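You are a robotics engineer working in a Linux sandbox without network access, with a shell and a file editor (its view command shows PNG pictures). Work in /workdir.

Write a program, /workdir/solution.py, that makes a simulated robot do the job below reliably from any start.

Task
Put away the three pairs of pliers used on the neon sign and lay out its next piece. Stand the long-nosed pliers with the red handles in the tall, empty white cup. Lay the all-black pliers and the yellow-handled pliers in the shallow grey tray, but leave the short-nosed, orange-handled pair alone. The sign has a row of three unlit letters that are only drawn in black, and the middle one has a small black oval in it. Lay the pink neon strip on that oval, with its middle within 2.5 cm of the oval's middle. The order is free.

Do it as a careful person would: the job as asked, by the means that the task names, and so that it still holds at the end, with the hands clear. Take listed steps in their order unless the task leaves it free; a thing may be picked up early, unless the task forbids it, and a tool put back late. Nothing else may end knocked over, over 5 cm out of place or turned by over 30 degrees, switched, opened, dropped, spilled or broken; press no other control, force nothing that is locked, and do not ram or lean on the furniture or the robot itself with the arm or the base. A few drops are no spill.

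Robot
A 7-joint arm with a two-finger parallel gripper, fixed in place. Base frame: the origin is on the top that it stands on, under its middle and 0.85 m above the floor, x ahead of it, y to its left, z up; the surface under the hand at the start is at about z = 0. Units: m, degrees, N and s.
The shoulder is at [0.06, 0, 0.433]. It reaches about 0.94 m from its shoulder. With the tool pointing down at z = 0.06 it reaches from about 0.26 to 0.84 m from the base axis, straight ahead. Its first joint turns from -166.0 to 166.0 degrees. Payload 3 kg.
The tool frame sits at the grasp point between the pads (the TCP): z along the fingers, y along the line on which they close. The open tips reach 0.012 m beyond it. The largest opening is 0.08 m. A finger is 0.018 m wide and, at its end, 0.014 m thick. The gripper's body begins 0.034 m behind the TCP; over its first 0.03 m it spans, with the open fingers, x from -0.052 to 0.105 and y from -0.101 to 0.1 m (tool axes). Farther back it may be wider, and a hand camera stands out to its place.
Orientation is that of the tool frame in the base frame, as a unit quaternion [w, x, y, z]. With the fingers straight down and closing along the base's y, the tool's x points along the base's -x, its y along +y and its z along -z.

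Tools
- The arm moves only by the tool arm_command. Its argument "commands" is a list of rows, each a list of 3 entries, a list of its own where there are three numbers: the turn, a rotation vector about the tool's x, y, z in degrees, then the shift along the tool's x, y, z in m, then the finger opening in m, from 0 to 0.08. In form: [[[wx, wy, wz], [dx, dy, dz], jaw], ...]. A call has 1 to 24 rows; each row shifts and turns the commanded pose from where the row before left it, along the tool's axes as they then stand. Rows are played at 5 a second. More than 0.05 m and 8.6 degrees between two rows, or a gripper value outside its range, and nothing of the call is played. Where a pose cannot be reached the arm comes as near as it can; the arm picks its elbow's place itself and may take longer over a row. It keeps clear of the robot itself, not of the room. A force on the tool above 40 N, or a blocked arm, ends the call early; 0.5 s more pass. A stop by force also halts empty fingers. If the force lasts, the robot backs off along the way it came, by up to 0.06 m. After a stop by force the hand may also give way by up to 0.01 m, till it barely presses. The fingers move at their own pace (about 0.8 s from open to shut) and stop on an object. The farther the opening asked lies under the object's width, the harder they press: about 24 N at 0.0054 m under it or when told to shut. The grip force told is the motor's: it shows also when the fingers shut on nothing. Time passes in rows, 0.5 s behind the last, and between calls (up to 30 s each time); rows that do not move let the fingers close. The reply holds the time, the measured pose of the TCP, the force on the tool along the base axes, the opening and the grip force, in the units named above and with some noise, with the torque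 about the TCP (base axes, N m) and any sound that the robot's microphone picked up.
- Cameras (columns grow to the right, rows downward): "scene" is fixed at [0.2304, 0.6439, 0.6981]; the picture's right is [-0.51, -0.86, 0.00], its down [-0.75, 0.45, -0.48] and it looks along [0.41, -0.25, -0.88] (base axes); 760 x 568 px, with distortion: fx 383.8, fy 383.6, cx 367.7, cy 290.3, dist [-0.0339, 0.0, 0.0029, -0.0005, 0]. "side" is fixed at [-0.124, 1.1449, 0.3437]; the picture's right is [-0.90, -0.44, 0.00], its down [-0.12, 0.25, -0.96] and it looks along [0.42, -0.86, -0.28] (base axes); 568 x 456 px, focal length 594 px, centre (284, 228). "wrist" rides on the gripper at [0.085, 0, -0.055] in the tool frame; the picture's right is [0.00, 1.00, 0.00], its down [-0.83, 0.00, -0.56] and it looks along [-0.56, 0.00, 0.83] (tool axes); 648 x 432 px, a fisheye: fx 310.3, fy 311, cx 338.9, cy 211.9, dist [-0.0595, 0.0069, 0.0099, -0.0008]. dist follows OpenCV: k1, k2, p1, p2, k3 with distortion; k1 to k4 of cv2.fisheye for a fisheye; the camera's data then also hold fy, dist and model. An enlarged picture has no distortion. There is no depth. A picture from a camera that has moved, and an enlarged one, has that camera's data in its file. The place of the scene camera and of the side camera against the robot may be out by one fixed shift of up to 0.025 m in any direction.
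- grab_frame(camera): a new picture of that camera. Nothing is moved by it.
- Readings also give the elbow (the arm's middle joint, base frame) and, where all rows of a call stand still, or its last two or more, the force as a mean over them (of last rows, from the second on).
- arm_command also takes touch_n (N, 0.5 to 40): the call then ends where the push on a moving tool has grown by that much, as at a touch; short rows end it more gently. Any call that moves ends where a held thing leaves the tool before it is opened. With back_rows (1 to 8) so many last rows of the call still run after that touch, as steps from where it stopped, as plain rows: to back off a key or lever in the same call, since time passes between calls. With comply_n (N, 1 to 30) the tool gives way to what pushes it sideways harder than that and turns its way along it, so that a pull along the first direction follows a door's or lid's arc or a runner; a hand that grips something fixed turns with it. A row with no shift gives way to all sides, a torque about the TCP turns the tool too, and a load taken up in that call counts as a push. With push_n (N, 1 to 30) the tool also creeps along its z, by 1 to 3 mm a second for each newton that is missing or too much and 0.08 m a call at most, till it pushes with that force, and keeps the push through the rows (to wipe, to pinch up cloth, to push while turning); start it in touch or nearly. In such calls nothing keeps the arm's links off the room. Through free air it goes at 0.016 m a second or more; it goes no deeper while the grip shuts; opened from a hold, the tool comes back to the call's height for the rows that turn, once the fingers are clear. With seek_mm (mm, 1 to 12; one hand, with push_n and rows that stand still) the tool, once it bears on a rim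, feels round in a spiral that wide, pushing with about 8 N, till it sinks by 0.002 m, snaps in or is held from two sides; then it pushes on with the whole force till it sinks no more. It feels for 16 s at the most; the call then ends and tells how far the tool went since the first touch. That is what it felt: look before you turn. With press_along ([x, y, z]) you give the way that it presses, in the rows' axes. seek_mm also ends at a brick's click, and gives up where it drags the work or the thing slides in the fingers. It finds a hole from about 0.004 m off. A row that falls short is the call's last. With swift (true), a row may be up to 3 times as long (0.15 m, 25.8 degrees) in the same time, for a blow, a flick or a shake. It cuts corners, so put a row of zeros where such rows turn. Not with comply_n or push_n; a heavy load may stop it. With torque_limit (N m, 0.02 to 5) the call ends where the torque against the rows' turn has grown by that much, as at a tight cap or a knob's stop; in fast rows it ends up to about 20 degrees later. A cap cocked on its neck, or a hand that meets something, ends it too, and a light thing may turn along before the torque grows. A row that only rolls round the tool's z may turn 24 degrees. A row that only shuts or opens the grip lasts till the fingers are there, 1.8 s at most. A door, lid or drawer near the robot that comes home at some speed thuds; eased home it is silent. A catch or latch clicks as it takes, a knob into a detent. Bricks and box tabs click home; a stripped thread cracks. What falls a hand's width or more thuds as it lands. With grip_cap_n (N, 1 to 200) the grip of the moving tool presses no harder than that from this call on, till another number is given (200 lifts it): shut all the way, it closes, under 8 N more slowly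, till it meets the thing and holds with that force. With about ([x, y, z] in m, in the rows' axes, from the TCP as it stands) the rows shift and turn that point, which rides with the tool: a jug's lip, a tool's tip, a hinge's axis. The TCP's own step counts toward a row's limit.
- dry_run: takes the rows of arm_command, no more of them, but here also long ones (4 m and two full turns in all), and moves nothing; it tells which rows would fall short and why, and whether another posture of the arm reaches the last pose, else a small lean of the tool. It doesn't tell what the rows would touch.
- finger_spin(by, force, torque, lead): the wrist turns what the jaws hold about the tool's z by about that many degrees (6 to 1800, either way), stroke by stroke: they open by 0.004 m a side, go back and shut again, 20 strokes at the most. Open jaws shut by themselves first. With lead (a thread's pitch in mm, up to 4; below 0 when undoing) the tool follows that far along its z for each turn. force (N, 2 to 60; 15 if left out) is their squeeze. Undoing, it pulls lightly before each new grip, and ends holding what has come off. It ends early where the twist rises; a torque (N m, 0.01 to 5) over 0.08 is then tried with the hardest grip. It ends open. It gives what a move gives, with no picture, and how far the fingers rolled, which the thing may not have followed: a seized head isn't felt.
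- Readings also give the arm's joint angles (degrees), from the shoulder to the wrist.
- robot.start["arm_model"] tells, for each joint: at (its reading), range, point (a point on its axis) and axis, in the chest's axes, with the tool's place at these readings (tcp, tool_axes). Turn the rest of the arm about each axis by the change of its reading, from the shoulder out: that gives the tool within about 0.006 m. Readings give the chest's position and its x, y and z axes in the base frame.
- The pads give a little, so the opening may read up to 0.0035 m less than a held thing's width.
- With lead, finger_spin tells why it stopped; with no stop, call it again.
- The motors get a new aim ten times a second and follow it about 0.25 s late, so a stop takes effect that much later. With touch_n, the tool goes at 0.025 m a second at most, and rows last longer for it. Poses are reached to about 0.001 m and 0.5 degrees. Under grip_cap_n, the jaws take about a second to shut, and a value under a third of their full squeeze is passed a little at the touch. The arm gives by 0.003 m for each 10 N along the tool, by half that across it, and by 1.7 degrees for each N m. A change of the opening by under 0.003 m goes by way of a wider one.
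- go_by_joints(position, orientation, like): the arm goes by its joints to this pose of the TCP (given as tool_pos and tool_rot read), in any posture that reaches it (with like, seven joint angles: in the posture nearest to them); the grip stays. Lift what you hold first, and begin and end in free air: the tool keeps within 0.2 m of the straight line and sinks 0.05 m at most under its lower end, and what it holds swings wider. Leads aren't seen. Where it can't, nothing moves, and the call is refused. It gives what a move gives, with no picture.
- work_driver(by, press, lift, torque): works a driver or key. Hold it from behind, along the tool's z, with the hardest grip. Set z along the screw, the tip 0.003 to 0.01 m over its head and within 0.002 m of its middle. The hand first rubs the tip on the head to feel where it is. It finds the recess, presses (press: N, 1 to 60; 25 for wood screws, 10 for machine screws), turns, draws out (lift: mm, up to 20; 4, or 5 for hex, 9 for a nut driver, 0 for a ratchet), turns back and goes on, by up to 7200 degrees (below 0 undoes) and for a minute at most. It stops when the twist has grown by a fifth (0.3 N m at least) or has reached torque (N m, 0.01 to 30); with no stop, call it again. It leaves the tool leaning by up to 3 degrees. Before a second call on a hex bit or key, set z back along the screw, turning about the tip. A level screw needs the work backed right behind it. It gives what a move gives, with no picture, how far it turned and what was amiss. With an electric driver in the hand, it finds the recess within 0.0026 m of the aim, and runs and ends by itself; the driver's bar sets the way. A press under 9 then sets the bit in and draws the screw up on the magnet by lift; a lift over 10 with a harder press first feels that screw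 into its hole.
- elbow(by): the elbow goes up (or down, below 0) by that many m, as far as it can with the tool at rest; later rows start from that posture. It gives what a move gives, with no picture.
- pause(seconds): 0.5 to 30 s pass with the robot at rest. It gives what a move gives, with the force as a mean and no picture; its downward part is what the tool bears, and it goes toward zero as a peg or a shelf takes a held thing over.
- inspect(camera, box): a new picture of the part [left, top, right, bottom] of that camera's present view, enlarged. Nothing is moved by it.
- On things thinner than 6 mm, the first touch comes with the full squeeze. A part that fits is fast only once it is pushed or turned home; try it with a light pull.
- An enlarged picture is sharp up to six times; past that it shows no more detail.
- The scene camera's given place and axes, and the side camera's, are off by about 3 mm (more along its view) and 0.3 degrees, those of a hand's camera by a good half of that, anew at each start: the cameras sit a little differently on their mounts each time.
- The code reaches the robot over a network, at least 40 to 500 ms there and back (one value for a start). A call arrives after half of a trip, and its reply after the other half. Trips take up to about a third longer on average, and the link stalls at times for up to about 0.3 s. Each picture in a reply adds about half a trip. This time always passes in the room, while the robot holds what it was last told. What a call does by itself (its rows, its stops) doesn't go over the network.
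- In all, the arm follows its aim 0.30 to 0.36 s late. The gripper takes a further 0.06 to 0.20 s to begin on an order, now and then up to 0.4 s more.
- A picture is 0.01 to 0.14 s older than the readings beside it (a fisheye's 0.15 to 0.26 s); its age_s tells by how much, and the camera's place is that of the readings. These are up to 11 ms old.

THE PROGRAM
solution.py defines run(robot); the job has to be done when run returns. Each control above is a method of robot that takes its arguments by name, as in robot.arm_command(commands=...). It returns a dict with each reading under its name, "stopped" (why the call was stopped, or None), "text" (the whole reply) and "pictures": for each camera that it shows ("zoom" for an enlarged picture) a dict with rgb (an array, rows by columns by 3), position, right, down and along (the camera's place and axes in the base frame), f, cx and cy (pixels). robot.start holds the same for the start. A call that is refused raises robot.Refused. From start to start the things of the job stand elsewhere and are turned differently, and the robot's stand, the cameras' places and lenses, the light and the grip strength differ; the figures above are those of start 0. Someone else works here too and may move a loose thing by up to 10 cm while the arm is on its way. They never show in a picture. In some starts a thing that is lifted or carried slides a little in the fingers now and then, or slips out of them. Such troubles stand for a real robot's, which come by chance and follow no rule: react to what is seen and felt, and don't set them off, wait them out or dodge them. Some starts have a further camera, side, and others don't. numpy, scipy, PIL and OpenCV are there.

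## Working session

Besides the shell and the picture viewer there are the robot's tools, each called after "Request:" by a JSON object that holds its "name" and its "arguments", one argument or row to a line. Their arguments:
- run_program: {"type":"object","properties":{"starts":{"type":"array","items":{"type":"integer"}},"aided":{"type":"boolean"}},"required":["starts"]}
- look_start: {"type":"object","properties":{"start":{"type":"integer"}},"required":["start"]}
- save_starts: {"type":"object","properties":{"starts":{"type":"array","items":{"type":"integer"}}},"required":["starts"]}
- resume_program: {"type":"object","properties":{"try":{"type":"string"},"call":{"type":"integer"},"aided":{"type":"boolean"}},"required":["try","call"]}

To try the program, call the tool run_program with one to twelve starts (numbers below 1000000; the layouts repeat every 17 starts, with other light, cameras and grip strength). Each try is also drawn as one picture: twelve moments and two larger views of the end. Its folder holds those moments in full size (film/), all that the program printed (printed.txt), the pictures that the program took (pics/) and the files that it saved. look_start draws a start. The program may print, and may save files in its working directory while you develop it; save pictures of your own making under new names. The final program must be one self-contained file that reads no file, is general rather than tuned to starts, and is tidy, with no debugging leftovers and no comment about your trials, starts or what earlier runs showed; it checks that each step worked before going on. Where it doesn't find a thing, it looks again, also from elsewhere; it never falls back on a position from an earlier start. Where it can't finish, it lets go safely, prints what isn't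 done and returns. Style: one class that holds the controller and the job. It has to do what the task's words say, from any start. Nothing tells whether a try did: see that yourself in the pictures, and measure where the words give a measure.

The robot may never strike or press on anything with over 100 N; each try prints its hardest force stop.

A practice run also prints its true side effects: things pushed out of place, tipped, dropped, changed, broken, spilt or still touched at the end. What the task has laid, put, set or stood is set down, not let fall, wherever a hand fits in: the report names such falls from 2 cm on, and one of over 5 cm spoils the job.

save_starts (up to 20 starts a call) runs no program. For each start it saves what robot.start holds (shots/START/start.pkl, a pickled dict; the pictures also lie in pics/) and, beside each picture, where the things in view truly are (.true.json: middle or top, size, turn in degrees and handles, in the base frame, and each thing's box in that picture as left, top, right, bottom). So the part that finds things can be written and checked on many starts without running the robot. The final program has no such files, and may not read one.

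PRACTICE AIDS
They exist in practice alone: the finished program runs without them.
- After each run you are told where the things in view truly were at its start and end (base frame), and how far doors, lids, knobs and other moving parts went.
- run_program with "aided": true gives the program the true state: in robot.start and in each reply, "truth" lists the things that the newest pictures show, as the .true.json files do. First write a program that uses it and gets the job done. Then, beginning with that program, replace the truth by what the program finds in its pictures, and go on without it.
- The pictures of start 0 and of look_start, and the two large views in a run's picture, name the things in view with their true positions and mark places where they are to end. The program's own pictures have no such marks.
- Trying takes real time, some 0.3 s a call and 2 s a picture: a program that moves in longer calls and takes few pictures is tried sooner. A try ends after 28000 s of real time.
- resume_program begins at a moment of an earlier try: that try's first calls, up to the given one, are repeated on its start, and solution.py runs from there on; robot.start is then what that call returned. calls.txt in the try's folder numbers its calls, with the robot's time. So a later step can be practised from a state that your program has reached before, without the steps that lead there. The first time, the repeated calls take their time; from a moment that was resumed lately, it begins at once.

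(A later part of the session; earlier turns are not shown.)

View /workdir/dev/a.png

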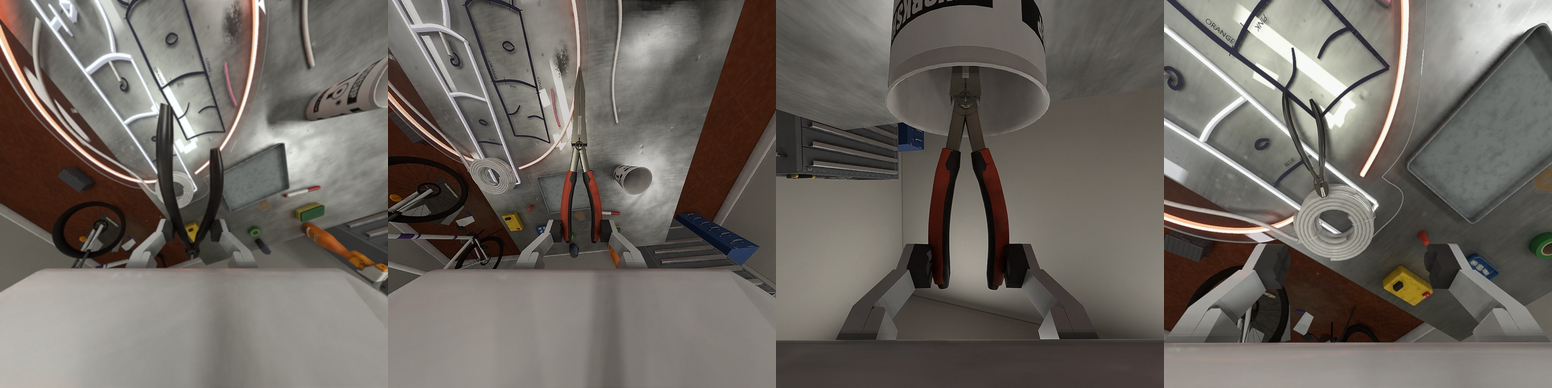

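```bash
cd /workdir && cat -n dev/main.py | sed -n 1,380p
```

```text
     1	"""Puts three pairs of pliers away and lays the pink neon strip on the sign's drawn oval.
     2	
     3	Things are found by matching their outlines in pictures of the hand camera. A pose is
     4	(x, y, yaw, gape): the place and turn of a thing's own frame, and how far pliers stand open.
     5	"""
     6	from collections import namedtuple
     7	from contextlib import suppress
     8	from itertools import compress, product
     9	
    10	import cv2
    11	import numpy as np
    12	from scipy.spatial import cKDTree
    13	from scipy.spatial.transform import Rotation
    14	
    15	MM = 0.001
    16	UP = np.array([0.0, 0.0, 1.0])
    17	
    18	# What goes where, in an order that frees the room beside each next pair of pliers.
    19	GOALS = {"black": "tray", "yellow": "tray", "red": "cup", "pink": "letter"}
    20	STEPS = {"black": "black pliers into the tray", "yellow": "yellow pliers into the tray",
    21	         "red": "red pliers into the cup", "pink": "pink strip onto the oval"}
    22	
    23	# Shapes in mm. Pliers have their origin at the pivot and x toward the nose, the letter at its oval.
    24	HANDLES = {"black": [(-24, 8.5), (-50, 13.7), (-77, 18.4), (-97, 19.8), (-117, 18.6), (-131, 15.7)],
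    25	           "yellow": [(-23, 15), (-40, 19), (-58, 19.9), (-76, 18.8), (-88, 16.5)],
    26	           "red": [(-25, 7.5), (-43, 12), (-65, 16.5), (-85, 17.3), (-102, 16)]}
    27	TAILS = {"black": (-152, 12), "yellow": (-93, 16), "red": (-106, 15.5)}
    28	HEADS = {"black": (20, 26), "yellow": (22, 26), "red": (14, 64)}  # width, length
    29	COLLAR = [(-20.5, 7.5), (-18, 19)]
    30	STRIP = [(-50, 3), (-25, -0.6), (0, -2), (25, -0.6), (50, 3)]
    31	LETTER = [(5, [(-52, 57), (94, 53)]), (7, [(-80, -78), (30, -81), (63, -81)]),
    32	          (5, [(-52, 57), (-65, 31), (-78, -7), (-87, -37), (-87, -57), (-81, -78)]),
    33	          (5, [(94, 51), (80, 20), (69, -12), (64, -47), (63, -79)]),
    34	          (3, [(4, 16), (8, 11), (8, 2), (4, -10), (-3, -15), (-8, -11), (-8, 1), (-3, 11), (4, 16)])]
    35	TRAY_RIM, TRAY_FLOOR = (129, 99), (122, 92)  # half sizes
    36	CUP_RADIUS, CUP_HEIGHT, FLOOR_HEIGHT = 0.0465, 0.142, 0.004
    37	
    38	HUES = {"red": 15, "yellow": 75, "pink": -24}  # degrees in the plane of log colour ratios
    39	SURE = {"black": 0.72, "yellow": 0.68, "red": 0.7, "pink": 0.65, "letter": 0.6, "tray": 0.5, "cup": 0.5}
    40	
    41	# Where along a thing it may be gripped (mm, best first), and the hand's pitches for that.
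    42	STATIONS = {"black": (-50, -42, -58, -34, -68, -80, -92), "yellow": (-35, -43, -28, -52, -62),
    43	            "red": (-87, -82, -92), "pink": (0, -12, 12, -24, 24, -36, 36)}
    44	PITCHES = {"black": (0, 20), "yellow": (0, 20, 30), "red": (25, 12, 0), "pink": (0, 20)}
    45	
    46	CAMERA, CAMERA_PITCH = np.array([0.085, 0.0, -0.055]), 34.3
    47	VIEW, SIDE_VIEW = [129, 2, 549, 422], [226, 2, 646, 422]
    48	SHOULDER = np.array([0.06, 0.0, 0.0])
    49	HOVER, CARRY, OVER_CUP, EASY_REACH = 0.11, 0.14, 0.24, 0.765
    50	LOOK_HEIGHTS = {"tray": 0.38, "cup": 0.42}
    51	SWEEPS = ([(0.57, -45), (0.57, 0), (0.57, 45), (0.57, 90)],  # radius and azimuth of the places looked at
    52	          [(0.7, 105), (0.7, 65), (0.42, 25), (0.7, -20), (0.5, -75)])
    53	PLIERS_LEAN, CUP_SETBACK = 83, 0.016
    54	ROUNDS, TRIES = 3, 6
    55	
    56	Layer = namedtuple("Layer", "cue points normals weights")
    57	Release = namedtuple("Release", "merit place axes height")
    58	Grasp = namedtuple("Grasp", "station flip pitch jaw height", defaults=[0.017])
    59	
    60	
    61	def heading(angle):
    62	    angle = np.radians(angle)
    63	    return np.stack([np.cos(angle), np.sin(angle), np.zeros_like(angle)], -1)
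    64	
    65	
    66	def azimuth(place):
    67	    return np.degrees(np.arctan2(place[..., 1], place[..., 0] - SHOULDER[0]))
    68	
    69	
    70	def wrapped(angle):
    71	    return (angle + 180) % 360 - 180
    72	
    73	
    74	def turn(axis, angle):
    75	    matrices = Rotation.from_euler(axis, np.reshape(angle, (-1, 1)), degrees=True).as_matrix()
    76	    return matrices.reshape(np.shape(angle) + (3, 3))
    77	
    78	
    79	def downward(yaw, pitch):
    80	    """Tool axes with the camera looking toward yaw; a positive pitch raises the camera's side."""
    81	    return turn("z", yaw) @ np.diag([-1.0, 1.0, -1.0]) @ turn("y", pitch)
    82	
    83	
    84	def ground(poses):
    85	    return np.asarray(poses)[..., :3] * [1, 1, 0]
    86	
    87	
    88	def laid(points, poses):
    89	    """Points (N, 3) of a thing's own frame in the base frame, at one pose or at many."""
    90	    return points @ np.swapaxes(turn("z", poses[..., 2]), -1, -2) + ground(poses)[..., None, :]
    91	
    92	
    93	def along(line, step=3.0):
    94	    """Evenly spaced points of a line given in mm, and the normals to its left."""
    95	    line = np.array(line, float)
    96	    run = np.r_[0, np.cumsum(np.linalg.norm(np.diff(line, axis=0), axis=1))]
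    97	    at = np.linspace(0, run[-1], int(run[-1] / step) + 2)
    98	    points = np.stack([np.interp(at, run, line[:, 0]), np.interp(at, run, line[:, 1]), 0 * at], 1) * MM
    99	    left = np.cross(UP, np.gradient(points, axis=0))
   100	    return points, left / np.linalg.norm(left, axis=1, keepdims=True)
   101	
   102	
   103	def stroke(width, line, step=3.0):
   104	    """Rows of point and inward normal round a stroke given in mm."""
   105	    points, left = along(line, step)
   106	    rows = [np.c_[points + side * left * width / 2 * MM, -side * left] for side in (1, -1)]
   107	    rows += [np.r_[points[k], side * np.cross(left[k], UP)] for k, side in ((0, 1), (-1, -1)) * 2]
   108	    return np.vstack(rows)
   109	
   110	
   111	def rectangle(x, y):
   112	    """Rows of point and inward normal along a rectangle's sides, without its corners."""
   113	    sides = ([(10 - x, -y), (x - 10, -y)], [(x, 10 - y), (x, y - 10)])
   114	    half = np.vstack([np.hstack(along(side, 6)) for side in sides])
   115	    return np.vstack([half, -half])
   116	
   117	
   118	def ring(radius):
   119	    out = heading(np.arange(0, 360, 5.0))
   120	    return np.c_[radius * out, -out]
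   121	
   122	
   123	def pair(width, line, gape):
   124	    """A stroke on one half of a pair of pliers and its mirror image on the other."""
   125	    half = (stroke(width, line).reshape(-1, 3) @ turn("z", gape / 2)).reshape(-1, 6)
   126	    return np.vstack([half, half * [1, -1, 1, 1, -1, 1]])
   127	
   128	
   129	class SignBench:
   130	    """The arm's controller, its sight and the job."""
   131	
   132	    def __init__(self, robot):
   133	        self.robot, self.reading = robot, robot.start
   134	        self.jaw = 0.08
   135	        self.poses = {}
   136	        self.leads = {name: [] for name in SURE}
   137	        self.misses = {name: [] for name in GOALS}
   138	        self.tubes = np.empty((0, 3))
   139	        self.held = self.grasp = self.picked_at = None
   140	        model, chest = robot.start["arm_model"], np.array(robot.start["chest position"])
   141	        self.joint_zero, self.joint_range = np.radians(model["at"]), np.radians(model["range"])
   142	        self.joint_points, self.joint_axes = np.array(model["point"]) + chest, np.array(model["axis"])
   143	        self.joint_axes /= np.linalg.norm(self.joint_axes, axis=1, keepdims=True)
   144	        self.zero_place, self.zero_axes = np.array(model["tcp"]) + chest, np.array(model["tool_axes"]).T
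   145	
   146	    # ---------------------------------------------------------------- kinematics
   147	
   148	    def forward(self, joints):
   149	        """Tool places, tool axes and Jacobians for rows of joint angles."""
   150	        spin, shift = np.tile(np.eye(3), (len(joints), 1, 1)), np.zeros((len(joints), 3))
   151	        axes, points = [], []
   152	        for axis, point, angle in zip(self.joint_axes, self.joint_points, (joints - self.joint_zero).T):
   153	            axes.append(spin @ axis)
   154	            points.append(spin @ point + shift)
   155	            spin = spin @ Rotation.from_rotvec(np.outer(angle, axis)).as_matrix()
   156	            shift = points[-1] - spin @ point
   157	        places, axes, points = spin @ self.zero_place + shift, np.stack(axes, 1), np.stack(points, 1)
   158	        jacobians = np.concatenate([np.cross(axes, places[:, None] - points), axes], 2)
   159	        return places, spin @ self.zero_axes, jacobians.transpose(0, 2, 1)
   160	
   161	    def inverse(self, places, axes):
   162	        """Elbow-up joint angles for rows of tool poses, and which of the poses they reach."""
   163	        joints = np.tile(np.radians([0, 25, 0, 110, 0, 45, 0]), (len(places), 1))
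   164	        low, high = (self.joint_range + [0.05, -0.05]).T
   165	        roll = azimuth(places) - np.degrees(np.arctan2(-axes[:, 0, 1], axes[:, 1, 1]))
   166	        middle = np.degrees(self.joint_range[6].mean())
   167	        joints[:, 0], joints[:, 6] = np.radians([azimuth(places), wrapped(roll - middle) + middle])
   168	        scale = np.array([1, 1, 1, 0.3, 0.3, 0.3])
   169	        for k in range(60):
   170	            joints = np.clip(joints, low, high)
   171	            at, spin, jacobian = self.forward(joints)
   172	            error = np.c_[places - at, Rotation.from_matrix(axes @ spin.transpose(0, 2, 1)).as_rotvec()] * scale
   173	            jacobian *= scale[:, None]
   174	            upright = -0.3 * (k < 40) * joints * np.eye(7)[2]
   175	            wanted = error[..., None] - jacobian @ upright[..., None]
   176	            damped = jacobian @ jacobian.transpose(0, 2, 1) + 4e-4 * np.eye(6)
   177	            step = upright + (jacobian.transpose(0, 2, 1) @ np.linalg.solve(damped, wanted))[..., 0]
   178	            joints = joints + step / np.maximum(1, np.abs(step).max(axis=1, keepdims=True) / 0.3)
   179	        return np.clip(joints, low, high), (np.linalg.norm(error, axis=1) < MM) & (np.abs(joints[:, 2]) < 0.5)
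   180	
   181	    def reachable(self, places, axes):
   182	        return self.inverse(places + 0.005 * heading(azimuth(places)), axes)[1]
   183	
   184	    def clear_of_cup(self, places, axes):
   185	        """Whether the hand can come down to these poses without meeting the cup."""
   186	        if "cup" not in self.poses:
   187	            return np.ones(len(places), bool)
   188	        wall = np.vstack([ring(CUP_RADIUS)[::4, :3] + z * UP for z in (0.05, 0.1, CUP_HEIGHT)])
   189	        x, y, _ = np.moveaxis((laid(wall, self.poses["cup"]) - places[:, None]) @ axes, -1, 0)
   190	        return ~((x > -0.07) & (x < 0.135) & (np.abs(y) < 0.11)).any(axis=1)
   191	
   192	    # ---------------------------------------------------------------- motion
   193	
   194	    @property
   195	    def place(self):
   196	        return np.array(self.reading["tool_pos"])
   197	
   198	    @property
   199	    def axes(self):
   200	        return Rotation.from_quat(np.roll(self.reading["tool_rot"], -1)).as_matrix()
   201	
   202	    def take(self, reading):
   203	        """Keeps a reply, and gives up the step if the held thing is gone."""
   204	        self.reading = reading
   205	        if self.held and reading["width"] < self.least_width(self.held):
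   206	            name, self.held = self.held, None
   207	            self.poses.pop(name, None)
   208	            self.leads[name] = [self.place, self.picked_at.place]
   209	            raise RuntimeError("it slipped out of the fingers")
   210	
   211	    @staticmethod
   212	    def least_width(name):
   213	        return 0.003 if name == "pink" else 0.02
   214	
   215	    def slide(self, place, axes=None, step=0.04, touch=None):
   216	        """Moves in a straight line; tells whether it got there without a stop."""
   217	        start, shift = self.axes, place - self.place
   218	        twist = Rotation.from_matrix(start.T @ (start if axes is None else axes)).as_rotvec()
   219	        count = int(max(np.linalg.norm(shift) / step, np.degrees(np.linalg.norm(twist)) / 8)) + 1
   220	        rows = [[np.degrees(twist / count).tolist(),
   221	                 (shift / count @ start @ Rotation.from_rotvec(twist * k / count).as_matrix()).tolist(), self.jaw]
   222	                for k in range(count)]
   223	        guard = {"touch_n": touch} if touch else {}
   224	        for k in range(0, count, 24):
   225	            self.take(self.robot.arm_command(commands=rows[k:k + 24], **guard))
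   226	            if self.reading["stopped"]:
   227	                return False
   228	        return True
   229	
   230	    def set_jaw(self, width):
   231	        self.jaw = float(width)
   232	        self.take(self.robot.arm_command(commands=[[[0, 0, 0], [0, 0, 0], self.jaw]] * 3))
   233	
   234	    def rise(self, height):
   235	        if self.place[2] < height - 0.005:
   236	            self.slide(ground(self.place) + height * UP, step=0.02 if self.held else 0.04)
   237	
   238	    def travel(self, place, axes):
   239	        """Goes to a pose by the joints, high enough to clear what stands on the way."""
   240	        joints, reached = self.inverse(place[None], axes[None])
   241	        if not reached[0]:
   242	            raise RuntimeError("a pose is out of reach")
   243	        path = self.forward(np.linspace(np.radians(self.reading["joint angles"]), joints[0], 15))[0]
   244	        near_cup = "cup" not in self.poses or np.linalg.norm(ground(path) - ground(self.poses["cup"]), axis=1).min() < 0.21
   245	        sag = min(path[0, 2], path[-1, 2]) - path[:, 2].min()
   246	        height = (OVER_CUP if near_cup else CARRY) + sag
   247	        if np.linalg.norm(ground(path - path[0]), axis=1).max() < 0.03:
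   248	            height = min(height, place[2])
   249	        self.rise(height)
   250	        above = ground(place) + max(height, place[2]) * UP
   251	        joints, reached = self.inverse(above[None], axes[None])
   252	        if not reached[0]:
   253	            raise RuntimeError("a pose is out of reach")
   254	        self.take(self.robot.go_by_joints(position=above.tolist(), like=np.degrees(joints[0]).tolist(),
   255	                                          orientation=np.roll(Rotation.from_matrix(axes).as_quat(), 1).tolist()))
   256	        if self.reading["stopped"] or (above[2] > place[2] and not self.slide(place, axes)):
   257	            raise RuntimeError("the arm was stopped on its way")
   258	
   259	    def lower(self, place, axes, height, force):
   260	        """Feels its way down over a place, slowly near the height where it should touch; gives the height reached."""
   261	        for level, step in ((height + 0.018, 0.005), (height - 0.01, 0.0015)):
   262	            if not self.slide(place + level * UP, axes, step, touch=force):
   263	                self.slide(self.place + MM * UP)
   264	                break
   265	        return self.place[2]
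   266	
   267	    # ---------------------------------------------------------------- shapes
   268	
   269	    @staticmethod
   270	    def layers(name, gape):
   271	        """A thing's visible edges, grouped by the cue that shows them; the first group leads the search."""
   272	        def layer(cue, height, *parts):
   273	            rows = np.vstack([part for part, _ in parts])
   274	            weights = np.concatenate([np.full(len(part), weight) for part, weight in parts])
   275	            return Layer(cue, rows[:, :3] + height * UP, rows[:, 3:], weights)
   276	
   277	        if name == "black":
   278	            return [layer("dark", 0.01, (pair(10, HANDLES[name], gape), 1), (stroke(19, [(1, 0), (19, 0)]), 1))]
   279	        if name in HANDLES:
   280	            sleeves = [layer(name, 0.011, (pair(7.5, np.add(HANDLES[name], (0, 1.4)), gape), 1))]
   281	            return sleeves + [layer("dark", 0.011, (pair(5.5, COLLAR, gape), 1.5))] * (name == "yellow")
   282	        if name == "pink":
   283	            return [layer(name, 0.011, (stroke(7, STRIP), 1))]
   284	        if name == "letter":
   285	            return [layer("dark", FLOOR_HEIGHT, *[(stroke(width, line, 5), 1) for width, line in LETTER])]
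   286	        if name == "tray":
   287	            inner, outer = rectangle(*np.subtract(TRAY_RIM, 1.8)), rectangle(*np.add(TRAY_RIM, 1.8))
   288	            return [layer("lines", 0.018, (inner, 0.5), (outer, 0.5)), layer("light", 0.018, (inner * [1, 1, 1, -1, -1, -1], 1), (outer, 1))]
   289	        return [layer("lines", CUP_HEIGHT, (ring(CUP_RADIUS), 1),
   290	                      (ring(CUP_RADIUS - 0.007), -0.4), (ring(CUP_RADIUS + 0.007), -0.4))]
   291	
   292	    @staticmethod
   293	    def body(name, gape):
   294	        """Points round all of a loose thing, in its own frame."""
   295	        if name == "pink":
   296	            return stroke(8, STRIP)[:, :3]
   297	        width, length = HEADS[name]
   298	        return np.vstack([pair(11, HANDLES[name] + [TAILS[name]], gape), stroke(width, [(-24, 0), (length, 0)])])[:, :3]
   299	
   300	    @staticmethod
   301	    def footprint(grasp):
   302	        """Points under both open fingers, in the gripped thing's frame."""
   303	        lean = -np.cos(np.radians(grasp.flip)) * np.sin(np.radians(grasp.pitch)) * 0.003
   304	        x, y = np.meshgrid(np.linspace(-0.009, 0.009, 5) + grasp.station + lean, np.linspace(0, 0.014, 4) + grasp.jaw / 2)
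   305	        finger = np.c_[x.ravel(), y.ravel(), np.zeros(x.size)]
   306	        return np.vstack([finger, finger * [1, -1, 1]])
   307	
   308	    @staticmethod
   309	    def hand_at(poses, grasp):
   310	        """The tool's place on the ground and its axes when it grips a thing at these poses."""
   311	        yaw = poses[..., 2]
   312	        return ground(poses) + grasp.station * heading(yaw), downward(yaw + grasp.flip, grasp.pitch)
   313	
   314	    def room(self, name, points):
   315	        """Least distance of each set of points from the other loose things and the sign's tubes."""
   316	        others = [laid(self.body(other, pose[3]), pose) for other, pose in self.poses.items() if other in GOALS and other != name]
   317	        return cKDTree(np.vstack(others + [self.tubes, UP])).query(points)[0].min(axis=-1)
   318	
   319	    def room_in_tray(self, points):
   320	        """Least distance of each set of points inside the edge of the tray's floor."""
   321	        tray = self.poses["tray"]
   322	        local = (points - ground(tray)) @ turn("z", tray[2])
   323	        return (np.multiply(TRAY_FLOOR, MM) - np.abs(local[..., :2])).min(axis=(-1, -2))
   324	
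   325	    # ---------------------------------------------------------------- sight
   326	
   327	    def photograph(self, view=VIEW):
   328	        """A picture of the hand camera with an image for each cue: brightness and the three colours."""
   329	        self.take(self.robot.pause(seconds=0.5))
   330	        return self.with_cues(self.robot.inspect(camera="wrist", box=view)["pictures"]["zoom"])
   331	
   332	    @staticmethod
   333	    def with_cues(picture):
   334	        logs = np.log(cv2.GaussianBlur(np.float32(picture["rgb"]), (0, 0), 0.7) + 8)
   335	        colour = logs[..., 0] - logs[..., 1] + 1j * (logs[..., 1] - logs[..., 2])
   336	        grey = colour[np.abs(colour) <= np.percentile(np.abs(colour), 60)]
   337	        colour -= np.median(grey.real) + 1j * np.median(grey.imag)
   338	        cues = {"dark": -logs.max(axis=2), "light": logs.max(axis=2), "lines": -logs.max(axis=2), "hue": np.float32(np.angle(colour, deg=True))}
   339	        for name, hue in HUES.items():
   340	            cues[name] = np.float32(np.abs(colour) * np.exp(-(wrapped(cues["hue"] - hue) / 20) ** 2))
   341	        return {**picture, **cues}
   342	
   343	    @staticmethod
   344	    def sample(picture, cue, points):
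   345	        """A cue's values at base-frame points (M, N, 3); NaN outside the picture."""
   346	        x, y, z = ((points - picture["position"]) @ np.array(picture[axis]) for axis in ("right", "down", "along"))
   347	        scale = picture["f"] / np.maximum(z, 1e-4)
   348	        u, v = (np.float32(np.clip(a * scale + picture[c], -9, 9999)) for a, c in ((x, "cx"), (y, "cy")))
   349	        return cv2.remap(picture[cue], u, v, cv2.INTER_LINEAR, borderValue=np.nan)
   350	
   351	    def agreement(self, picture, layers, spins, shifts):
   352	        """How well (up to 1) the picture shows these edges under each rigid placement."""
   353	        total, spins = 0, np.swapaxes(spins, -1, -2)
   354	        for layer in layers:
   355	            points = layer.points @ spins + shifts[:, None]
   356	            rays = points - picture["position"]
   357	            distances = np.linalg.norm(rays, axis=2, keepdims=True)
   358	            reach = np.maximum(0.0011, distances / picture["f"])
   359	
   360	            def rise(ways):
   361	                ways = ways @ spins
   362	                ways -= rays * (ways * rays).sum(axis=2, keepdims=True) / distances ** 2
   363	                ways *= reach / np.linalg.norm(ways, axis=2, keepdims=True)
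   364	                return np.nan_to_num(self.sample(picture, layer.cue, points + ways) - self.sample(picture, layer.cue, points - ways))
   365	
   366	            across = rise(layer.normals)
   367	            if layer.cue == "lines":
   368	                lengthwise = rise(np.cross(layer.normals, UP))
   369	                votes = (across ** 2 - lengthwise ** 2) / (across ** 2 + lengthwise ** 2 + 0.04 ** 2)
   370	            else:
   371	                votes = across / np.hypot(across, 0.15)
   372	            total = total + votes @ layer.weights
   373	        return total / sum(layer.weights.clip(0).sum() for layer in layers)
   374	
   375	    @staticmethod
   376	    def climb(score, start, steps):
   377	        """The best score near a start and where it lies, by ever finer grids."""
   378	        grid, best = np.array(list(product(*[(0, -1, 1, -2, 2) if step else (0,) for step in steps]))), start
   379	        for k in range(7):
   380	            trials = best + grid * steps * 0.65 ** k
```

```bash
cd /workdir && cat -n dev/main.py | sed -n 381,800p; cat dev/dbg.py; cat dev/build.sh; ls dev runs
```

```text
   381	            scores = score(trials)
   382	            best = trials[np.argmax(scores)]
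   383	        return scores.max(), best
   384	
   385	    def candidates(self, picture, name, layers, centre, span):
   386	        """Rough poses within span of a centre, from correlating edge directions in a plan view."""
   387	        size, cell = np.linalg.norm(layers[0].points[:, :2], axis=1).max(), 0.002
   388	        count = cv2.getOptimalDFTSize(int(2 * (span + size) / cell))
   389	        ticks = (np.arange(count) - count // 2) * cell
   390	        x, y = np.meshgrid(centre[0] + ticks, centre[1] + ticks)
   391	        channels = []
   392	        for layer in layers:
   393	            plan = self.sample(picture, layer.cue, np.dstack([x, y, np.full_like(x, layer.points[0, 2])]))
   394	            slope_y, slope_x = np.nan_to_num(np.gradient(cv2.GaussianBlur(plan, (5, 5), 0.8)))
   395	            power, faint = (2, 0.015 ** 2) if layer.cue == "lines" else (1, 0.04)
   396	            field = (slope_x + 1j * slope_y) ** power
   397	            field /= np.abs(field) + faint
   398	            channels += [(layer, power, part, cv2.dft(cv2.GaussianBlur(np.float32(part(field)), (0, 0), 0.6)))
   399	                         for part in (np.real, np.imag)]
   400	        best, best_yaw = np.full(x.shape, -1, np.float32), np.zeros(x.shape)
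   401	        for yaw in np.arange(0, {"cup": 1, "tray": 180}.get(name, 360), np.degrees(2 * cell / size)):
   402	            total, spin = 0, turn("z", yaw).T
   403	            for layer, power, part, spectrum in channels:
   404	                columns, rows, _ = np.round(layer.points @ spin / cell).astype(int).T
   405	                kernel = np.zeros(x.shape, np.float32)
   406	                np.add.at(kernel, (rows, columns), layer.weights * part((layer.normals @ spin @ [1, 1j, 0]) ** power))
   407	                total = total + cv2.mulSpectrums(spectrum, cv2.dft(kernel), 0, conjB=True)
   408	            score = cv2.idft(total, flags=cv2.DFT_REAL_OUTPUT)
   409	            best_yaw[score > best] = yaw
   410	            best = np.maximum(best, score)
   411	        best[np.hypot(x - centre[0], y - centre[1]) > span] = -1
   412	        peaks = np.flatnonzero(best == cv2.dilate(best, np.ones((5, 5), np.uint8)))
   413	        return [(x.flat[k], y.flat[k], best_yaw.flat[k]) for k in peaks[np.argsort(-best.flat[peaks])[:6]]]
   414	
   415	    def match(self, picture, name, centre, span, gape=0):
   416	        """The score and pose of the likeliest place of a thing within span of a centre."""
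   417	        layers = self.layers(name, gape)
   418	        steps = np.array([0.0015, 0.0015, float(name != "cup"), 0])
   419	
   420	        def score(poses):
   421	            return self.agreement(picture, layers, turn("z", poses[:, 2]), ground(poses))
   422	
   423	        found = [self.climb(score, np.r_[rough, gape], steps) for rough in self.candidates(picture, name, layers, centre, span)]
   424	        found = [(quality, pose) for quality, pose in found if self.has_hue(picture, name, layers[0], pose)]
   425	        return max(found, key=lambda entry: entry[0], default=(0, None))
   426	
   427	    def has_hue(self, picture, name, layer, pose):
   428	        if name not in HUES:
   429	            return True
   430	        hues = self.sample(picture, "hue", laid(layer.points + 0.003 * layer.normals, pose)[None])
   431	        return np.mean(np.abs(wrapped(hues - HUES[name])) < 16) > 0.5
   432	
   433	    def spot(self, picture, name, centre, span, allowance=0.0):
   434	        """Notes a thing's pose if the picture shows it within span of a centre."""
   435	        best = (0, None)
   436	        for gape in (0, 7, 15, 25, 36) if name in HANDLES else (0,):
   437	            best = max(best, self.match(picture, name, centre, span, gape), key=lambda entry: entry[0])
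   438	            if best[0] > SURE[name] + 0.08 - allowance:
   439	                break
   440	        if best[0] < SURE[name] - allowance:
   441	            return False
   442	        self.poses[name], self.leads[name] = best[1], [best[1]]
   443	        return True
   444	
   445	    def spot_neighbours(self, picture, name, centre):
   446	        for other in GOALS:
   447	            if other not in (name, self.held) and other in self.poses:
   448	                if np.linalg.norm(ground(self.poses[other]) - ground(centre)) < 0.25:
   449	                    self.spot(picture, other, self.poses[other], 0.12)
   450	
   451	    def look_at(self, point, height, swing=0):
   452	        """A picture of a point from a camera at that height, looking past the side of a held thing."""
   453	        sight = turn("y", 8 - CAMERA_PITCH) @ [0, 0.62 if self.held else 0, 1]
   454	        axes = downward(azimuth(point) + swing, np.array([20.0, 10, 0, -10, -20, 32]))
   455	        rays = axes @ sight
   456	        places = point + rays * (height - point[2]) / rays[:, 2:] - axes @ CAMERA
   457	        k = np.argmax(self.reachable(places, axes))
   458	        self.travel(places[k], axes[k])
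   459	        return self.photograph(SIDE_VIEW if self.held else VIEW)
   460	
   461	    def spot_tubes(self, pictures, centre):
   462	        """Notes the lit tubes round a place: unlike a reflection they shine at one spot in both pictures."""
   463	        ticks = np.arange(-75, 76) * 0.002
   464	        grid = np.dstack([*np.meshgrid(centre[0] + ticks, centre[1] + ticks), np.full((len(ticks),) * 2, 0.015)])
   465	        before, now = (self.sample(picture, "light", grid) > np.percentile(picture["light"], 99.5) - 0.17 for picture in pictures)
   466	        lit = cv2.morphologyEx(np.uint8(now) & cv2.dilate(np.uint8(before), np.ones((3, 3))), cv2.MORPH_OPEN, np.ones((2, 2)))
   467	        self.tubes = ground(grid[lit > 0])
   468	
   469	    def survey(self, names, sweep):
   470	        """Looks over the bench from high up and notes where each thing may be, likeliest first."""
   471	        found = {name: [] for name in names}
   472	        for radius, angle in sweep:
   473	            centre = SHOULDER + radius * heading(angle)
   474	            picture = self.look_at(centre, 0.62)
   475	            for name in names:
   476	                found[name].append(self.match(picture, name, centre, 0.45))
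   477	        for name in names:
   478	            ranked = sorted(found[name], key=lambda entry: -entry[0])
   479	            self.leads[name] = [pose for quality, pose in ranked[:3] if quality > SURE[name] - 0.15]
   480	            if ranked[0][0] > SURE[name]:
   481	                self.poses[name] = ranked[0][1]
   482	
   483	    def locate(self, name):
   484	        """Finds a thing from close by, searching anew if it is not where it was; gives the picture."""
   485	        level = CUP_HEIGHT * (name == "cup")
   486	        for sweep in (None, *SWEEPS):
   487	            if sweep:
   488	                self.survey([name], sweep)
   489	            for swing, lead in product((0, 45), self.leads[name]):
   490	                with suppress(RuntimeError if not self.held else ()):
   491	                    picture = self.look_at(ground(lead) + level * UP, LOOK_HEIGHTS.get(name, 0.33), swing)
   492	                    if self.spot(picture, name, lead, 0.2):
   493	                        return picture
   494	        raise LookupError(f"nothing like the {name} one was found")
   495	
   496	    def gauged_grasp(self, picture):
   497	        """The grasp as it now is, if the held thing has slid or tipped in the fingers."""
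   498	        layers, grasp = self.layers(self.held, 0), self.grasp
   499	
   500	        def score(changes):
   501	            spins = self.axes @ np.swapaxes(downward(grasp.flip, grasp.pitch + changes[:, 3]), -1, -2)
   502	            gripped = changes[:, :3] + [grasp.station, 0, grasp.height]
   503	            quality = self.agreement(picture, layers, spins, self.place - (spins @ gripped[..., None])[..., 0])
   504	            return quality - np.abs(changes) @ [2, 0, 12, 0.003]
   505	
   506	        changes = np.array(list(product(np.arange(-10, 11) * 0.003, np.arange(-2, 3) * 0.0012, (0, -0.003, 0.003), range(-40, 41, 4))))
   507	        level = self.climb(score, np.zeros(4), np.array([2 * MM, MM, 0, 0]))
   508	        free = self.climb(score, changes[np.argmax(score(changes))], np.array([MM, MM, MM, 1.5]))
   509	        quality, (slid, _, sunk, tipped) = free if free[0] > level[0] + 0.08 else level
   510	        if quality < 0.4:
   511	            return grasp
   512	        return grasp._replace(station=grasp.station + slid, pitch=grasp.pitch + tipped, height=grasp.height + sunk)
   513	
   514	    def rim_is_round_hand(self):
   515	        """Whether the cup's rim, seen from just above it, is still where the hand is going down."""
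   516	        picture, rim = self.photograph(), ring(CUP_RADIUS)
   517	        layer = Layer("lines", rim[:, :3] + CUP_HEIGHT * UP, rim[:, 3:], np.ones(len(rim)))
   518	        shifts = np.array(list(product(np.arange(-12, 13) * MM, np.arange(-12, 13) * MM, (-0.002, 0, 0.002))))
   519	        return self.agreement(picture, [layer], np.eye(3), ground(self.poses["cup"]) + shifts).max() > 0.35
   520	
   521	    # ---------------------------------------------------------------- planning
   522	
   523	    def rated_grasps(self, name):
   524	        """All grasps with their merit, best first: room for the fingers counts most."""
   525	        pose, rated = self.poses[name], []
   526	        body = self.body(name, pose[3])
   527	        for (rank, station), (steepness, pitch), flip, slack in product(
   528	                enumerate(STATIONS[name]), enumerate(PITCHES[name]), (0, 180), (0.003, 0.004, 0.005, 0.006, 0.008)):
   529	            half = np.abs(body[np.abs(body[:, 0] - station * MM) < 0.01, 1]).max()
   530	            grasp = Grasp(station * MM, flip, pitch, min(0.08, 2 * (half + slack)))
   531	            room = self.room(name, laid(self.footprint(grasp), pose))
   532	            missed = sum(2 * (miss.station == grasp.station) + (miss.flip == flip) + (miss.jaw == grasp.jaw)
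   533	                         for miss in self.misses[name])
   534	            rated.append((min(room, slack, 0.006) / MM - 10 * slack - 0.4 * rank - steepness - flip / 120 - missed, grasp))
   535	        return sorted(rated, reverse=True)
   536	
   537	    def plan_grasp(self, name):
   538	        """The best grasp from which the thing can also be put in its place."""
   539	        rated, best = self.rated_grasps(name), {}
   540	        places, axes = map(np.array, zip(*[self.hand_at(self.poses[name], grasp) for _, grasp in rated]))
   541	        usable = self.reachable(places + 0.015 * UP, axes) & self.reachable(places + HOVER * UP, axes)
   542	        for merit, grasp in compress(rated, usable & self.clear_of_cup(places, axes)):
   543	            best.setdefault((grasp.flip, grasp.pitch), (merit, grasp))
   544	        plans = [(merit, grasp, self.plan_insertion(grasp) if name == "red" else self.plan_release(name, grasp))
   545	                 for merit, grasp in best.values()]
   546	        plans = [(merit + 0.2 * release.merit, grasp) for merit, grasp, release in plans if release]
   547	        if not plans:
   548	            raise RuntimeError("no grasp is within reach")
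   549	        return max(plans)[1]
   550	
   551	    def tray_poses(self, name, grasp):
   552	        """Poses in which pliers and the open fingers fit into the tray, with the points that they cover."""
   553	        tray, body = self.poses["tray"], self.body(name, 0)
   554	        spots = np.array(list(product(np.arange(-9, 10) * 0.009, np.arange(-9, 10) * 0.006, [0], range(0, 360, 30))))
   555	        yaws, middle = tray[2] + spots[:, 3], (body[:, 0].min() + body[:, 0].max()) / 2
   556	        poses = laid(spots[:, :3], tray) - middle * heading(yaws) + np.outer(yaws, UP)
   557	        points = laid(np.vstack([body[::2], self.footprint(grasp)]), poses)
   558	        fits = self.room_in_tray(points) > 0.004
   559	        return poses[fits], points[fits]
   560	
   561	    def reach_left(self, points, other):
   562	        """For each set of covered points, how far the arm must still reach to lay the other pliers beside it."""
   563	        grasp = Grasp(STATIONS[other][0] * MM, 0, 0, 0.06)
   564	        poses, other_points = self.tray_poses(other, grasp)
   565	
   566	        def cells(covered):
   567	            columns, rows = np.moveaxis(np.int32((covered[..., :2] - self.poses["tray"][:2]) / 0.01 + 20), -1, 0)
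   568	            marks = np.zeros((len(covered), 40, 40), np.float32)
   569	            for right, up in product((0, 1), (0, 1)):
   570	                marks[np.arange(len(covered))[:, None], rows + up, columns + right] = 1
   571	            return marks.reshape(len(covered), -1)
   572	
   573	        reaches = np.linalg.norm(self.hand_at(poses, grasp)[0] - SHOULDER, axis=1)
   574	        return np.where(cells(points) @ cells(other_points).T > 0, 1, reaches).min(axis=1)
   575	
   576	    def plan_release(self, name, grasp):
   577	        """The best way to lay a thing in its place, leaning the hand outward if that is far; or None."""
   578	        if name == "pink":
   579	            poses = self.poses["letter"] + np.outer(np.arange(0, 360, 30), [0, 0, 1, 0])
   580	            points = laid(np.vstack([self.body(name, 0), self.footprint(grasp)]), poses)
   581	        else:
   582	            poses, points = self.tray_poses(name, grasp)
   583	        places, axes = self.hand_at(poses, grasp)
   584	        room, reach = self.room(name, points), np.linalg.norm(places - SHOULDER, axis=1)
   585	        merit = -np.abs(wrapped(poses[:, 2] + grasp.flip - azimuth(places))) / 90 - 30 * (room < 0.004)
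   586	        if name != "pink":
   587	            room = np.minimum(room, self.room_in_tray(points))
   588	            other = "yellow" if name == "black" else "black"
   589	            if other not in self.poses or self.room_in_tray(ground(self.poses[other])[None]) < 0:
   590	                reach = np.maximum(reach, self.reach_left(points, other))
   591	        merit += room.clip(0, 0.012) / MM - 20 * reach - 250 * (reach - EASY_REACH).clip(0)
   592	        outward, leans = heading(azimuth(places)), np.array([0, 4, 8, 12, 16])
   593	        lifts = np.outer(((places[:, None] - points) @ outward[..., None]).max(axis=(1, 2)), np.sin(np.radians(leans)))
   594	        merits = merit[:, None] - 0.4 * lifts / MM
   595	        options = np.argwhere(lifts < 0.016)
   596	        options = options[np.argsort(-merits[tuple(options.T)])]
   597	        for start in range(0, len(options), 200):
   598	            k, lean = options[start:start + 200].T
   599	            leaning = Rotation.from_rotvec(leans[lean, None] * np.cross(outward[k], UP), degrees=True).as_matrix() @ axes[k]
   600	            heights = grasp.height + lifts[k, lean]
   601	            usable = self.reachable(places[k] + np.outer(heights, UP), leaning) & self.clear_of_cup(places[k], leaning)
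   602	            for n in np.flatnonzero(usable):
   603	                return Release(merits[k[n], lean[n]], places[k[n]], leaning[n], heights[n])
   604	        return None
   605	
   606	    def plan_insertion(self, grasp):
   607	        """The best way to bring the held pliers nose down onto the floor of the cup, or None."""
   608	        pitch = grasp.pitch + PLIERS_LEAN * np.cos(np.radians(grasp.flip))
   609	        if abs(pitch) > 88:
   610	            return None
   611	        cup = ground(self.poses["cup"])
   612	        height = FLOOR_HEIGHT + (HEADS["red"][1] * MM - grasp.station) * np.sin(np.radians(PLIERS_LEAN))
   613	        ways = azimuth(cup) + np.array([80, 65, 95, 50, -80, -65, -50, 35, -35])
   614	        axes, places = downward(ways + 180 * (pitch > 0), pitch), cup - CUP_SETBACK * heading(ways)
   615	        usable = self.reachable(places + height * UP, axes) & self.reachable(places + (height + CUP_HEIGHT) * UP, axes)
   616	        return next((Release(0, places[k], axes[k], height) for k in np.flatnonzero(usable)), None)
   617	
   618	    # ---------------------------------------------------------------- the job
   619	
   620	    def pick(self, name):
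   621	        if GOALS[name] not in self.poses:
   622	            self.locate(GOALS[name])
   623	        self.set_jaw(0.08)
   624	        picture = self.locate(name)
   625	        planned = self.poses[name]
   626	        self.spot_neighbours(picture, name, planned)
   627	        grasp = self.plan_grasp(name)
   628	        place, axes = self.hand_at(planned, grasp)
   629	        self.travel(place + HOVER * UP, axes)
   630	        close_up = self.photograph()
   631	        if not self.spot(close_up, name, planned, 0.02, allowance=0.12) or abs(wrapped(self.poses[name][2] - planned[2])) > 15:
   632	            raise RuntimeError("it is no longer where it was")
   633	        self.spot_tubes((picture, close_up), planned)
   634	        grasp = next(other for _, other in self.rated_grasps(name) if (other.flip, other.pitch) == (grasp.flip, grasp.pitch))
   635	        place, axes = self.hand_at(self.poses[name], grasp)
   636	        self.jaw = float(grasp.jaw)
   637	        self.slide(place + (HOVER - 0.01) * UP, axes)
   638	        if self.lower(place, axes, grasp.height, 4) < 0.023 + 0.005 * min(len(self.misses[name]), 4):
   639	            self.set_jaw(0.0)
   640	        if not self.least_width(name) < self.reading["width"] < grasp.jaw - 0.003:
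   641	            self.misses[name].append(grasp)
   642	            self.let_go(grasp.jaw)
   643	            raise RuntimeError("the fingers did not get round it")
   644	        self.held, self.grasp = name, grasp._replace(jaw=self.reading["width"] + 0.012, height=self.place[2])
   645	        self.picked_at = Release(0, place, axes, self.place[2])
   646	        self.slide(self.place + 0.03 * UP, step=0.01)
   647	        self.rise(HOVER)
   648	
   649	    def let_go(self, width):
   650	        self.held = None
   651	        self.set_jaw(min(width, 0.08))
   652	        self.slide(self.place + 0.02 * UP, step=0.01)
   653	        self.rise(HOVER)
   654	
   655	    def lay(self, name, leeway):
   656	        """Sets the held thing down in the tray or on the oval."""
   657	        picture = self.locate(GOALS[name])
   658	        grasp = self.gauged_grasp(picture)
   659	        self.spot_neighbours(picture, name, self.poses[GOALS[name]])
   660	        plan = self.plan_release(name, grasp._replace(pitch=np.clip(grasp.pitch, -10, 40)))
   661	        if plan is None:
   662	            raise RuntimeError("there is no free place within reach")
   663	        _, place, axes, height = plan
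   664	        self.travel(place + HOVER * UP, axes)
   665	        if self.lower(place, axes, height, 3) > height + 0.008 + leeway:
   666	            self.rise(HOVER)
   667	            raise RuntimeError("something is in the way")
   668	        self.poses.pop(name)
   669	        self.leads[name] = [place]
   670	        self.let_go(self.grasp.jaw)
   671	
   672	    def stand_in_cup(self):
   673	        plan = self.plan_insertion(self.gauged_grasp(self.locate("cup")))
   674	        if plan is None:
   675	            raise RuntimeError("the cup is out of reach")
   676	        _, place, axes, height = plan
   677	        above = place + (height + CUP_HEIGHT + 0.025) * UP
   678	        self.travel(above, axes)
   679	        if not (self.slide(place + (height + 0.07) * UP, axes, 0.005, touch=2.5) and self.rim_is_round_hand()
   680	                and self.lower(place, axes, height, 3) < height + 0.02):
   681	            self.slide(above, axes, 0.01)
   682	            raise RuntimeError("the nose did not go into the cup")
   683	        self.slide(self.place + 0.003 * UP)
   684	        self.held = None
   685	        self.poses.pop("red")
   686	        self.leads["red"] = [place]
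   687	        self.set_jaw(self.grasp.jaw + 0.003)
   688	        self.slide(self.place - 0.06 * axes[:, 2] + 0.02 * UP, step=0.01)
   689	        self.rise(above[2])
   690	
   691	    def put_back(self):
   692	        _, place, axes, height = self.picked_at
   693	        with suppress(RuntimeError, self.robot.Refused):
   694	            self.travel(place + HOVER * UP, axes)
   695	            self.lower(place, axes, height, 3)
   696	            self.let_go(self.grasp.jaw)
   697	
   698	    def is_done(self, name, picture):
   699	        """Whether a fresh picture of its place shows the thing there."""
   700	        goal = self.poses[GOALS[name]]
   701	        if name == "red":
   702	            mouth = np.stack([ring(radius)[:, :3] for radius in np.linspace(0.01, CUP_RADIUS, 12)]) + CUP_HEIGHT * UP
   703	            return np.mean(self.sample(picture, "red", laid(mouth, goal)) > 0.35) > 0.015
   704	        if not self.spot(picture, name, goal, 0.15):
   705	            return False
   706	        pose = self.poses[name]
   707	        if name == "pink":
   708	            return np.linalg.norm(ground(pose - goal)) < 0.01
   709	        return self.room_in_tray(laid(self.body(name, pose[3]), pose)) > -0.006
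   710	
   711	    def see_to(self, name):
   712	        for attempt in range(TRIES):
   713	            try:
   714	                if not self.held:
   715	                    self.pick(name)
   716	                if name == "red":
   717	                    self.stand_in_cup()
   718	                else:
   719	                    self.lay(name, leeway=0.004 * attempt)
   720	                self.set_jaw(0.08)
   721	                if self.is_done(name, self.locate(GOALS[name])):
   722	                    return
   723	                print(f"{STEPS[name]}: it is not in its place")
   724	            except (RuntimeError, self.robot.Refused) as trouble:
   725	                print(f"{STEPS[name]}: {trouble}")
   726	            except LookupError as trouble:
   727	                print(f"{STEPS[name]}: {trouble}")
   728	                break
   729	        if self.held:
   730	            self.put_back()
   731	
   732	    def undone(self):
   733	        names = []
   734	        for goal in ("letter", "tray", "cup"):
   735	            waiting = [name for name in GOALS if GOALS[name] == goal]
   736	            with suppress(RuntimeError, LookupError, self.robot.Refused):
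   737	                picture = self.locate(goal)
   738	                waiting = [name for name in waiting if not self.is_done(name, picture)]
   739	            names += waiting
   740	        return [name for name in GOALS if name in names]
   741	
   742	    def work(self):
   743	        self.survey(list(SURE), SWEEPS[0])
   744	        waiting = list(GOALS)
   745	        for _ in range(ROUNDS):
   746	            for name in waiting:
   747	                self.see_to(name)
   748	            waiting = self.undone()
   749	            if not waiting:
   750	                break
   751	        print("Not done: " + ", ".join(STEPS[name] for name in waiting) if waiting else "All done.")
   752	
   753	
   754	def run(robot):
   755	    SignBench(robot).work()


import time, traceback
LOG = open('log.txt', 'w')
def log(*a): print(*a, file=LOG, flush=True)
def rr(x, n=4): return None if x is None else np.round(np.array(x, float), n).tolist()
KEYS = {'black side pliers': 'black', 'yellow and black pliers': 'yellow', 'long nose pliers': 'red', 'pink neon piece': 'pink', 'white pen cup': 'cup', 'tray for cut strokes': 'tray'}
class Spy:
    def __init__(s, r): s.r = r; s.start = r.start; s.Refused = r.Refused; s.n = 0; s.T = {}
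    def __getattr__(s, k):
        def f(**kw):
            s.n += 1
            r = getattr(s.r, k)(**kw)
            if k == 'inspect': log(f'#{s.n} PIC')
            elif k != 'pause': log(f'#{s.n} {k[:3]} t={r["time_s"]}', r['tool_pos'], 'w', r['width'], (r['stopped'] or '').replace('the force on the tool changed by as much as was asked', 'TOUCH').split(';')[0][:90] + (' F' + str(r['force']) if r['stopped'] else ''), r['joint angles'] if k == 'go_by_joints' else '')
            for t in r.get('truth') or []:
                if t['name'] in KEYS:
                    v = np.r_[t.get('centre') or t['top'], t['yaw'], t.get('tilt', 0)]
                    o = s.T.get(t['name'])
                    if o is None or np.abs(v - o)[:3].max() > 0.002 or np.abs(v - o)[3:].max() > 2:
                        log('      TRUE', KEYS[t['name']], rr(v), 'rel', rr(np.linalg.norm(v[:3] - r['tool_pos'])) if 'tool_pos' in r else ''); s.T[t['name']] = v
            return r
        return f
class Dbg(SignBench):
    def match(s, p, name, c, span, gape=0):
        r = super().match(p, name, c, span, gape)
        if span < 0.4 or r[0] > SURE[name] - .15: log('   match', name, gape, f'{r[0]:.2f}', rr(r[1]))
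        return r
    def plan_grasp(s, name):
        g = super().plan_grasp(name); log('   GRASP', name, rr(g)); return g
    def gauged_grasp(s, p):
        g = super().gauged_grasp(p); log('   GAUGE', s.held, rr(s.grasp), rr(np.subtract(g, s.grasp))); return g
    def agreement(s, p, L, *a):
        r = super().agreement(p, L, *a)
        if len(L[0].points) == 72: log('   RIM', rr(r.max(), 2))
        return r
    def spot_tubes(s, P, c):
        super().spot_tubes(P, c); log('   tubes', len(s.tubes))
    def is_done(s, name, p):
        r = super().is_done(name, p); log('   DONE?', name, r); return r
def print(*a, _p=print, **k):
    if 'file' not in k: _p('>>>', *a, file=LOG, flush=True)
    _p(*a, **k)
def run(robot):
    b = Dbg(Spy(robot)); t = time.process_time()
    try: b.work()
    except Exception: log(traceback.format_exc()); print('CRASH', traceback.format_exc()[-600:])
    log('cpu', time.process_time() - t)
cd /workdir
if [ "$1" = dbg ]; then cat dev/main.py dev/dbg.py > solution.py; else cp dev/main.py solution.py; fi
python3 -c "import ast;ast.parse(open('solution.py').read())"
dev:
a.png
base.py
build.sh
dbg.py
e1.txt
e2.txt
evalvis.py
fit.py
fit2.py
geo.py
grid.py
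ikmap.py
lg.sh
m_scene0.png
m_scene1.png
m_scene2.png
m_wrist0.png
m_wrist1.png
m_wrist2.png
main.py
mont.py
prof.py
shapes.py
shapes2.py
show.sh
sum.sh
tab.py
tg.py
tplan.py
treach.py
truth_script.py
ttube.py
vis.py

runs:
002_start0
003_start0
004_start0
005_start0
006_start0
007_start1
007_start11
007_start2
007_start25
007_start44
007_start5
007_start63
007_start82
008_start0
008_start11
009_start0
009_start11
009_start5
```

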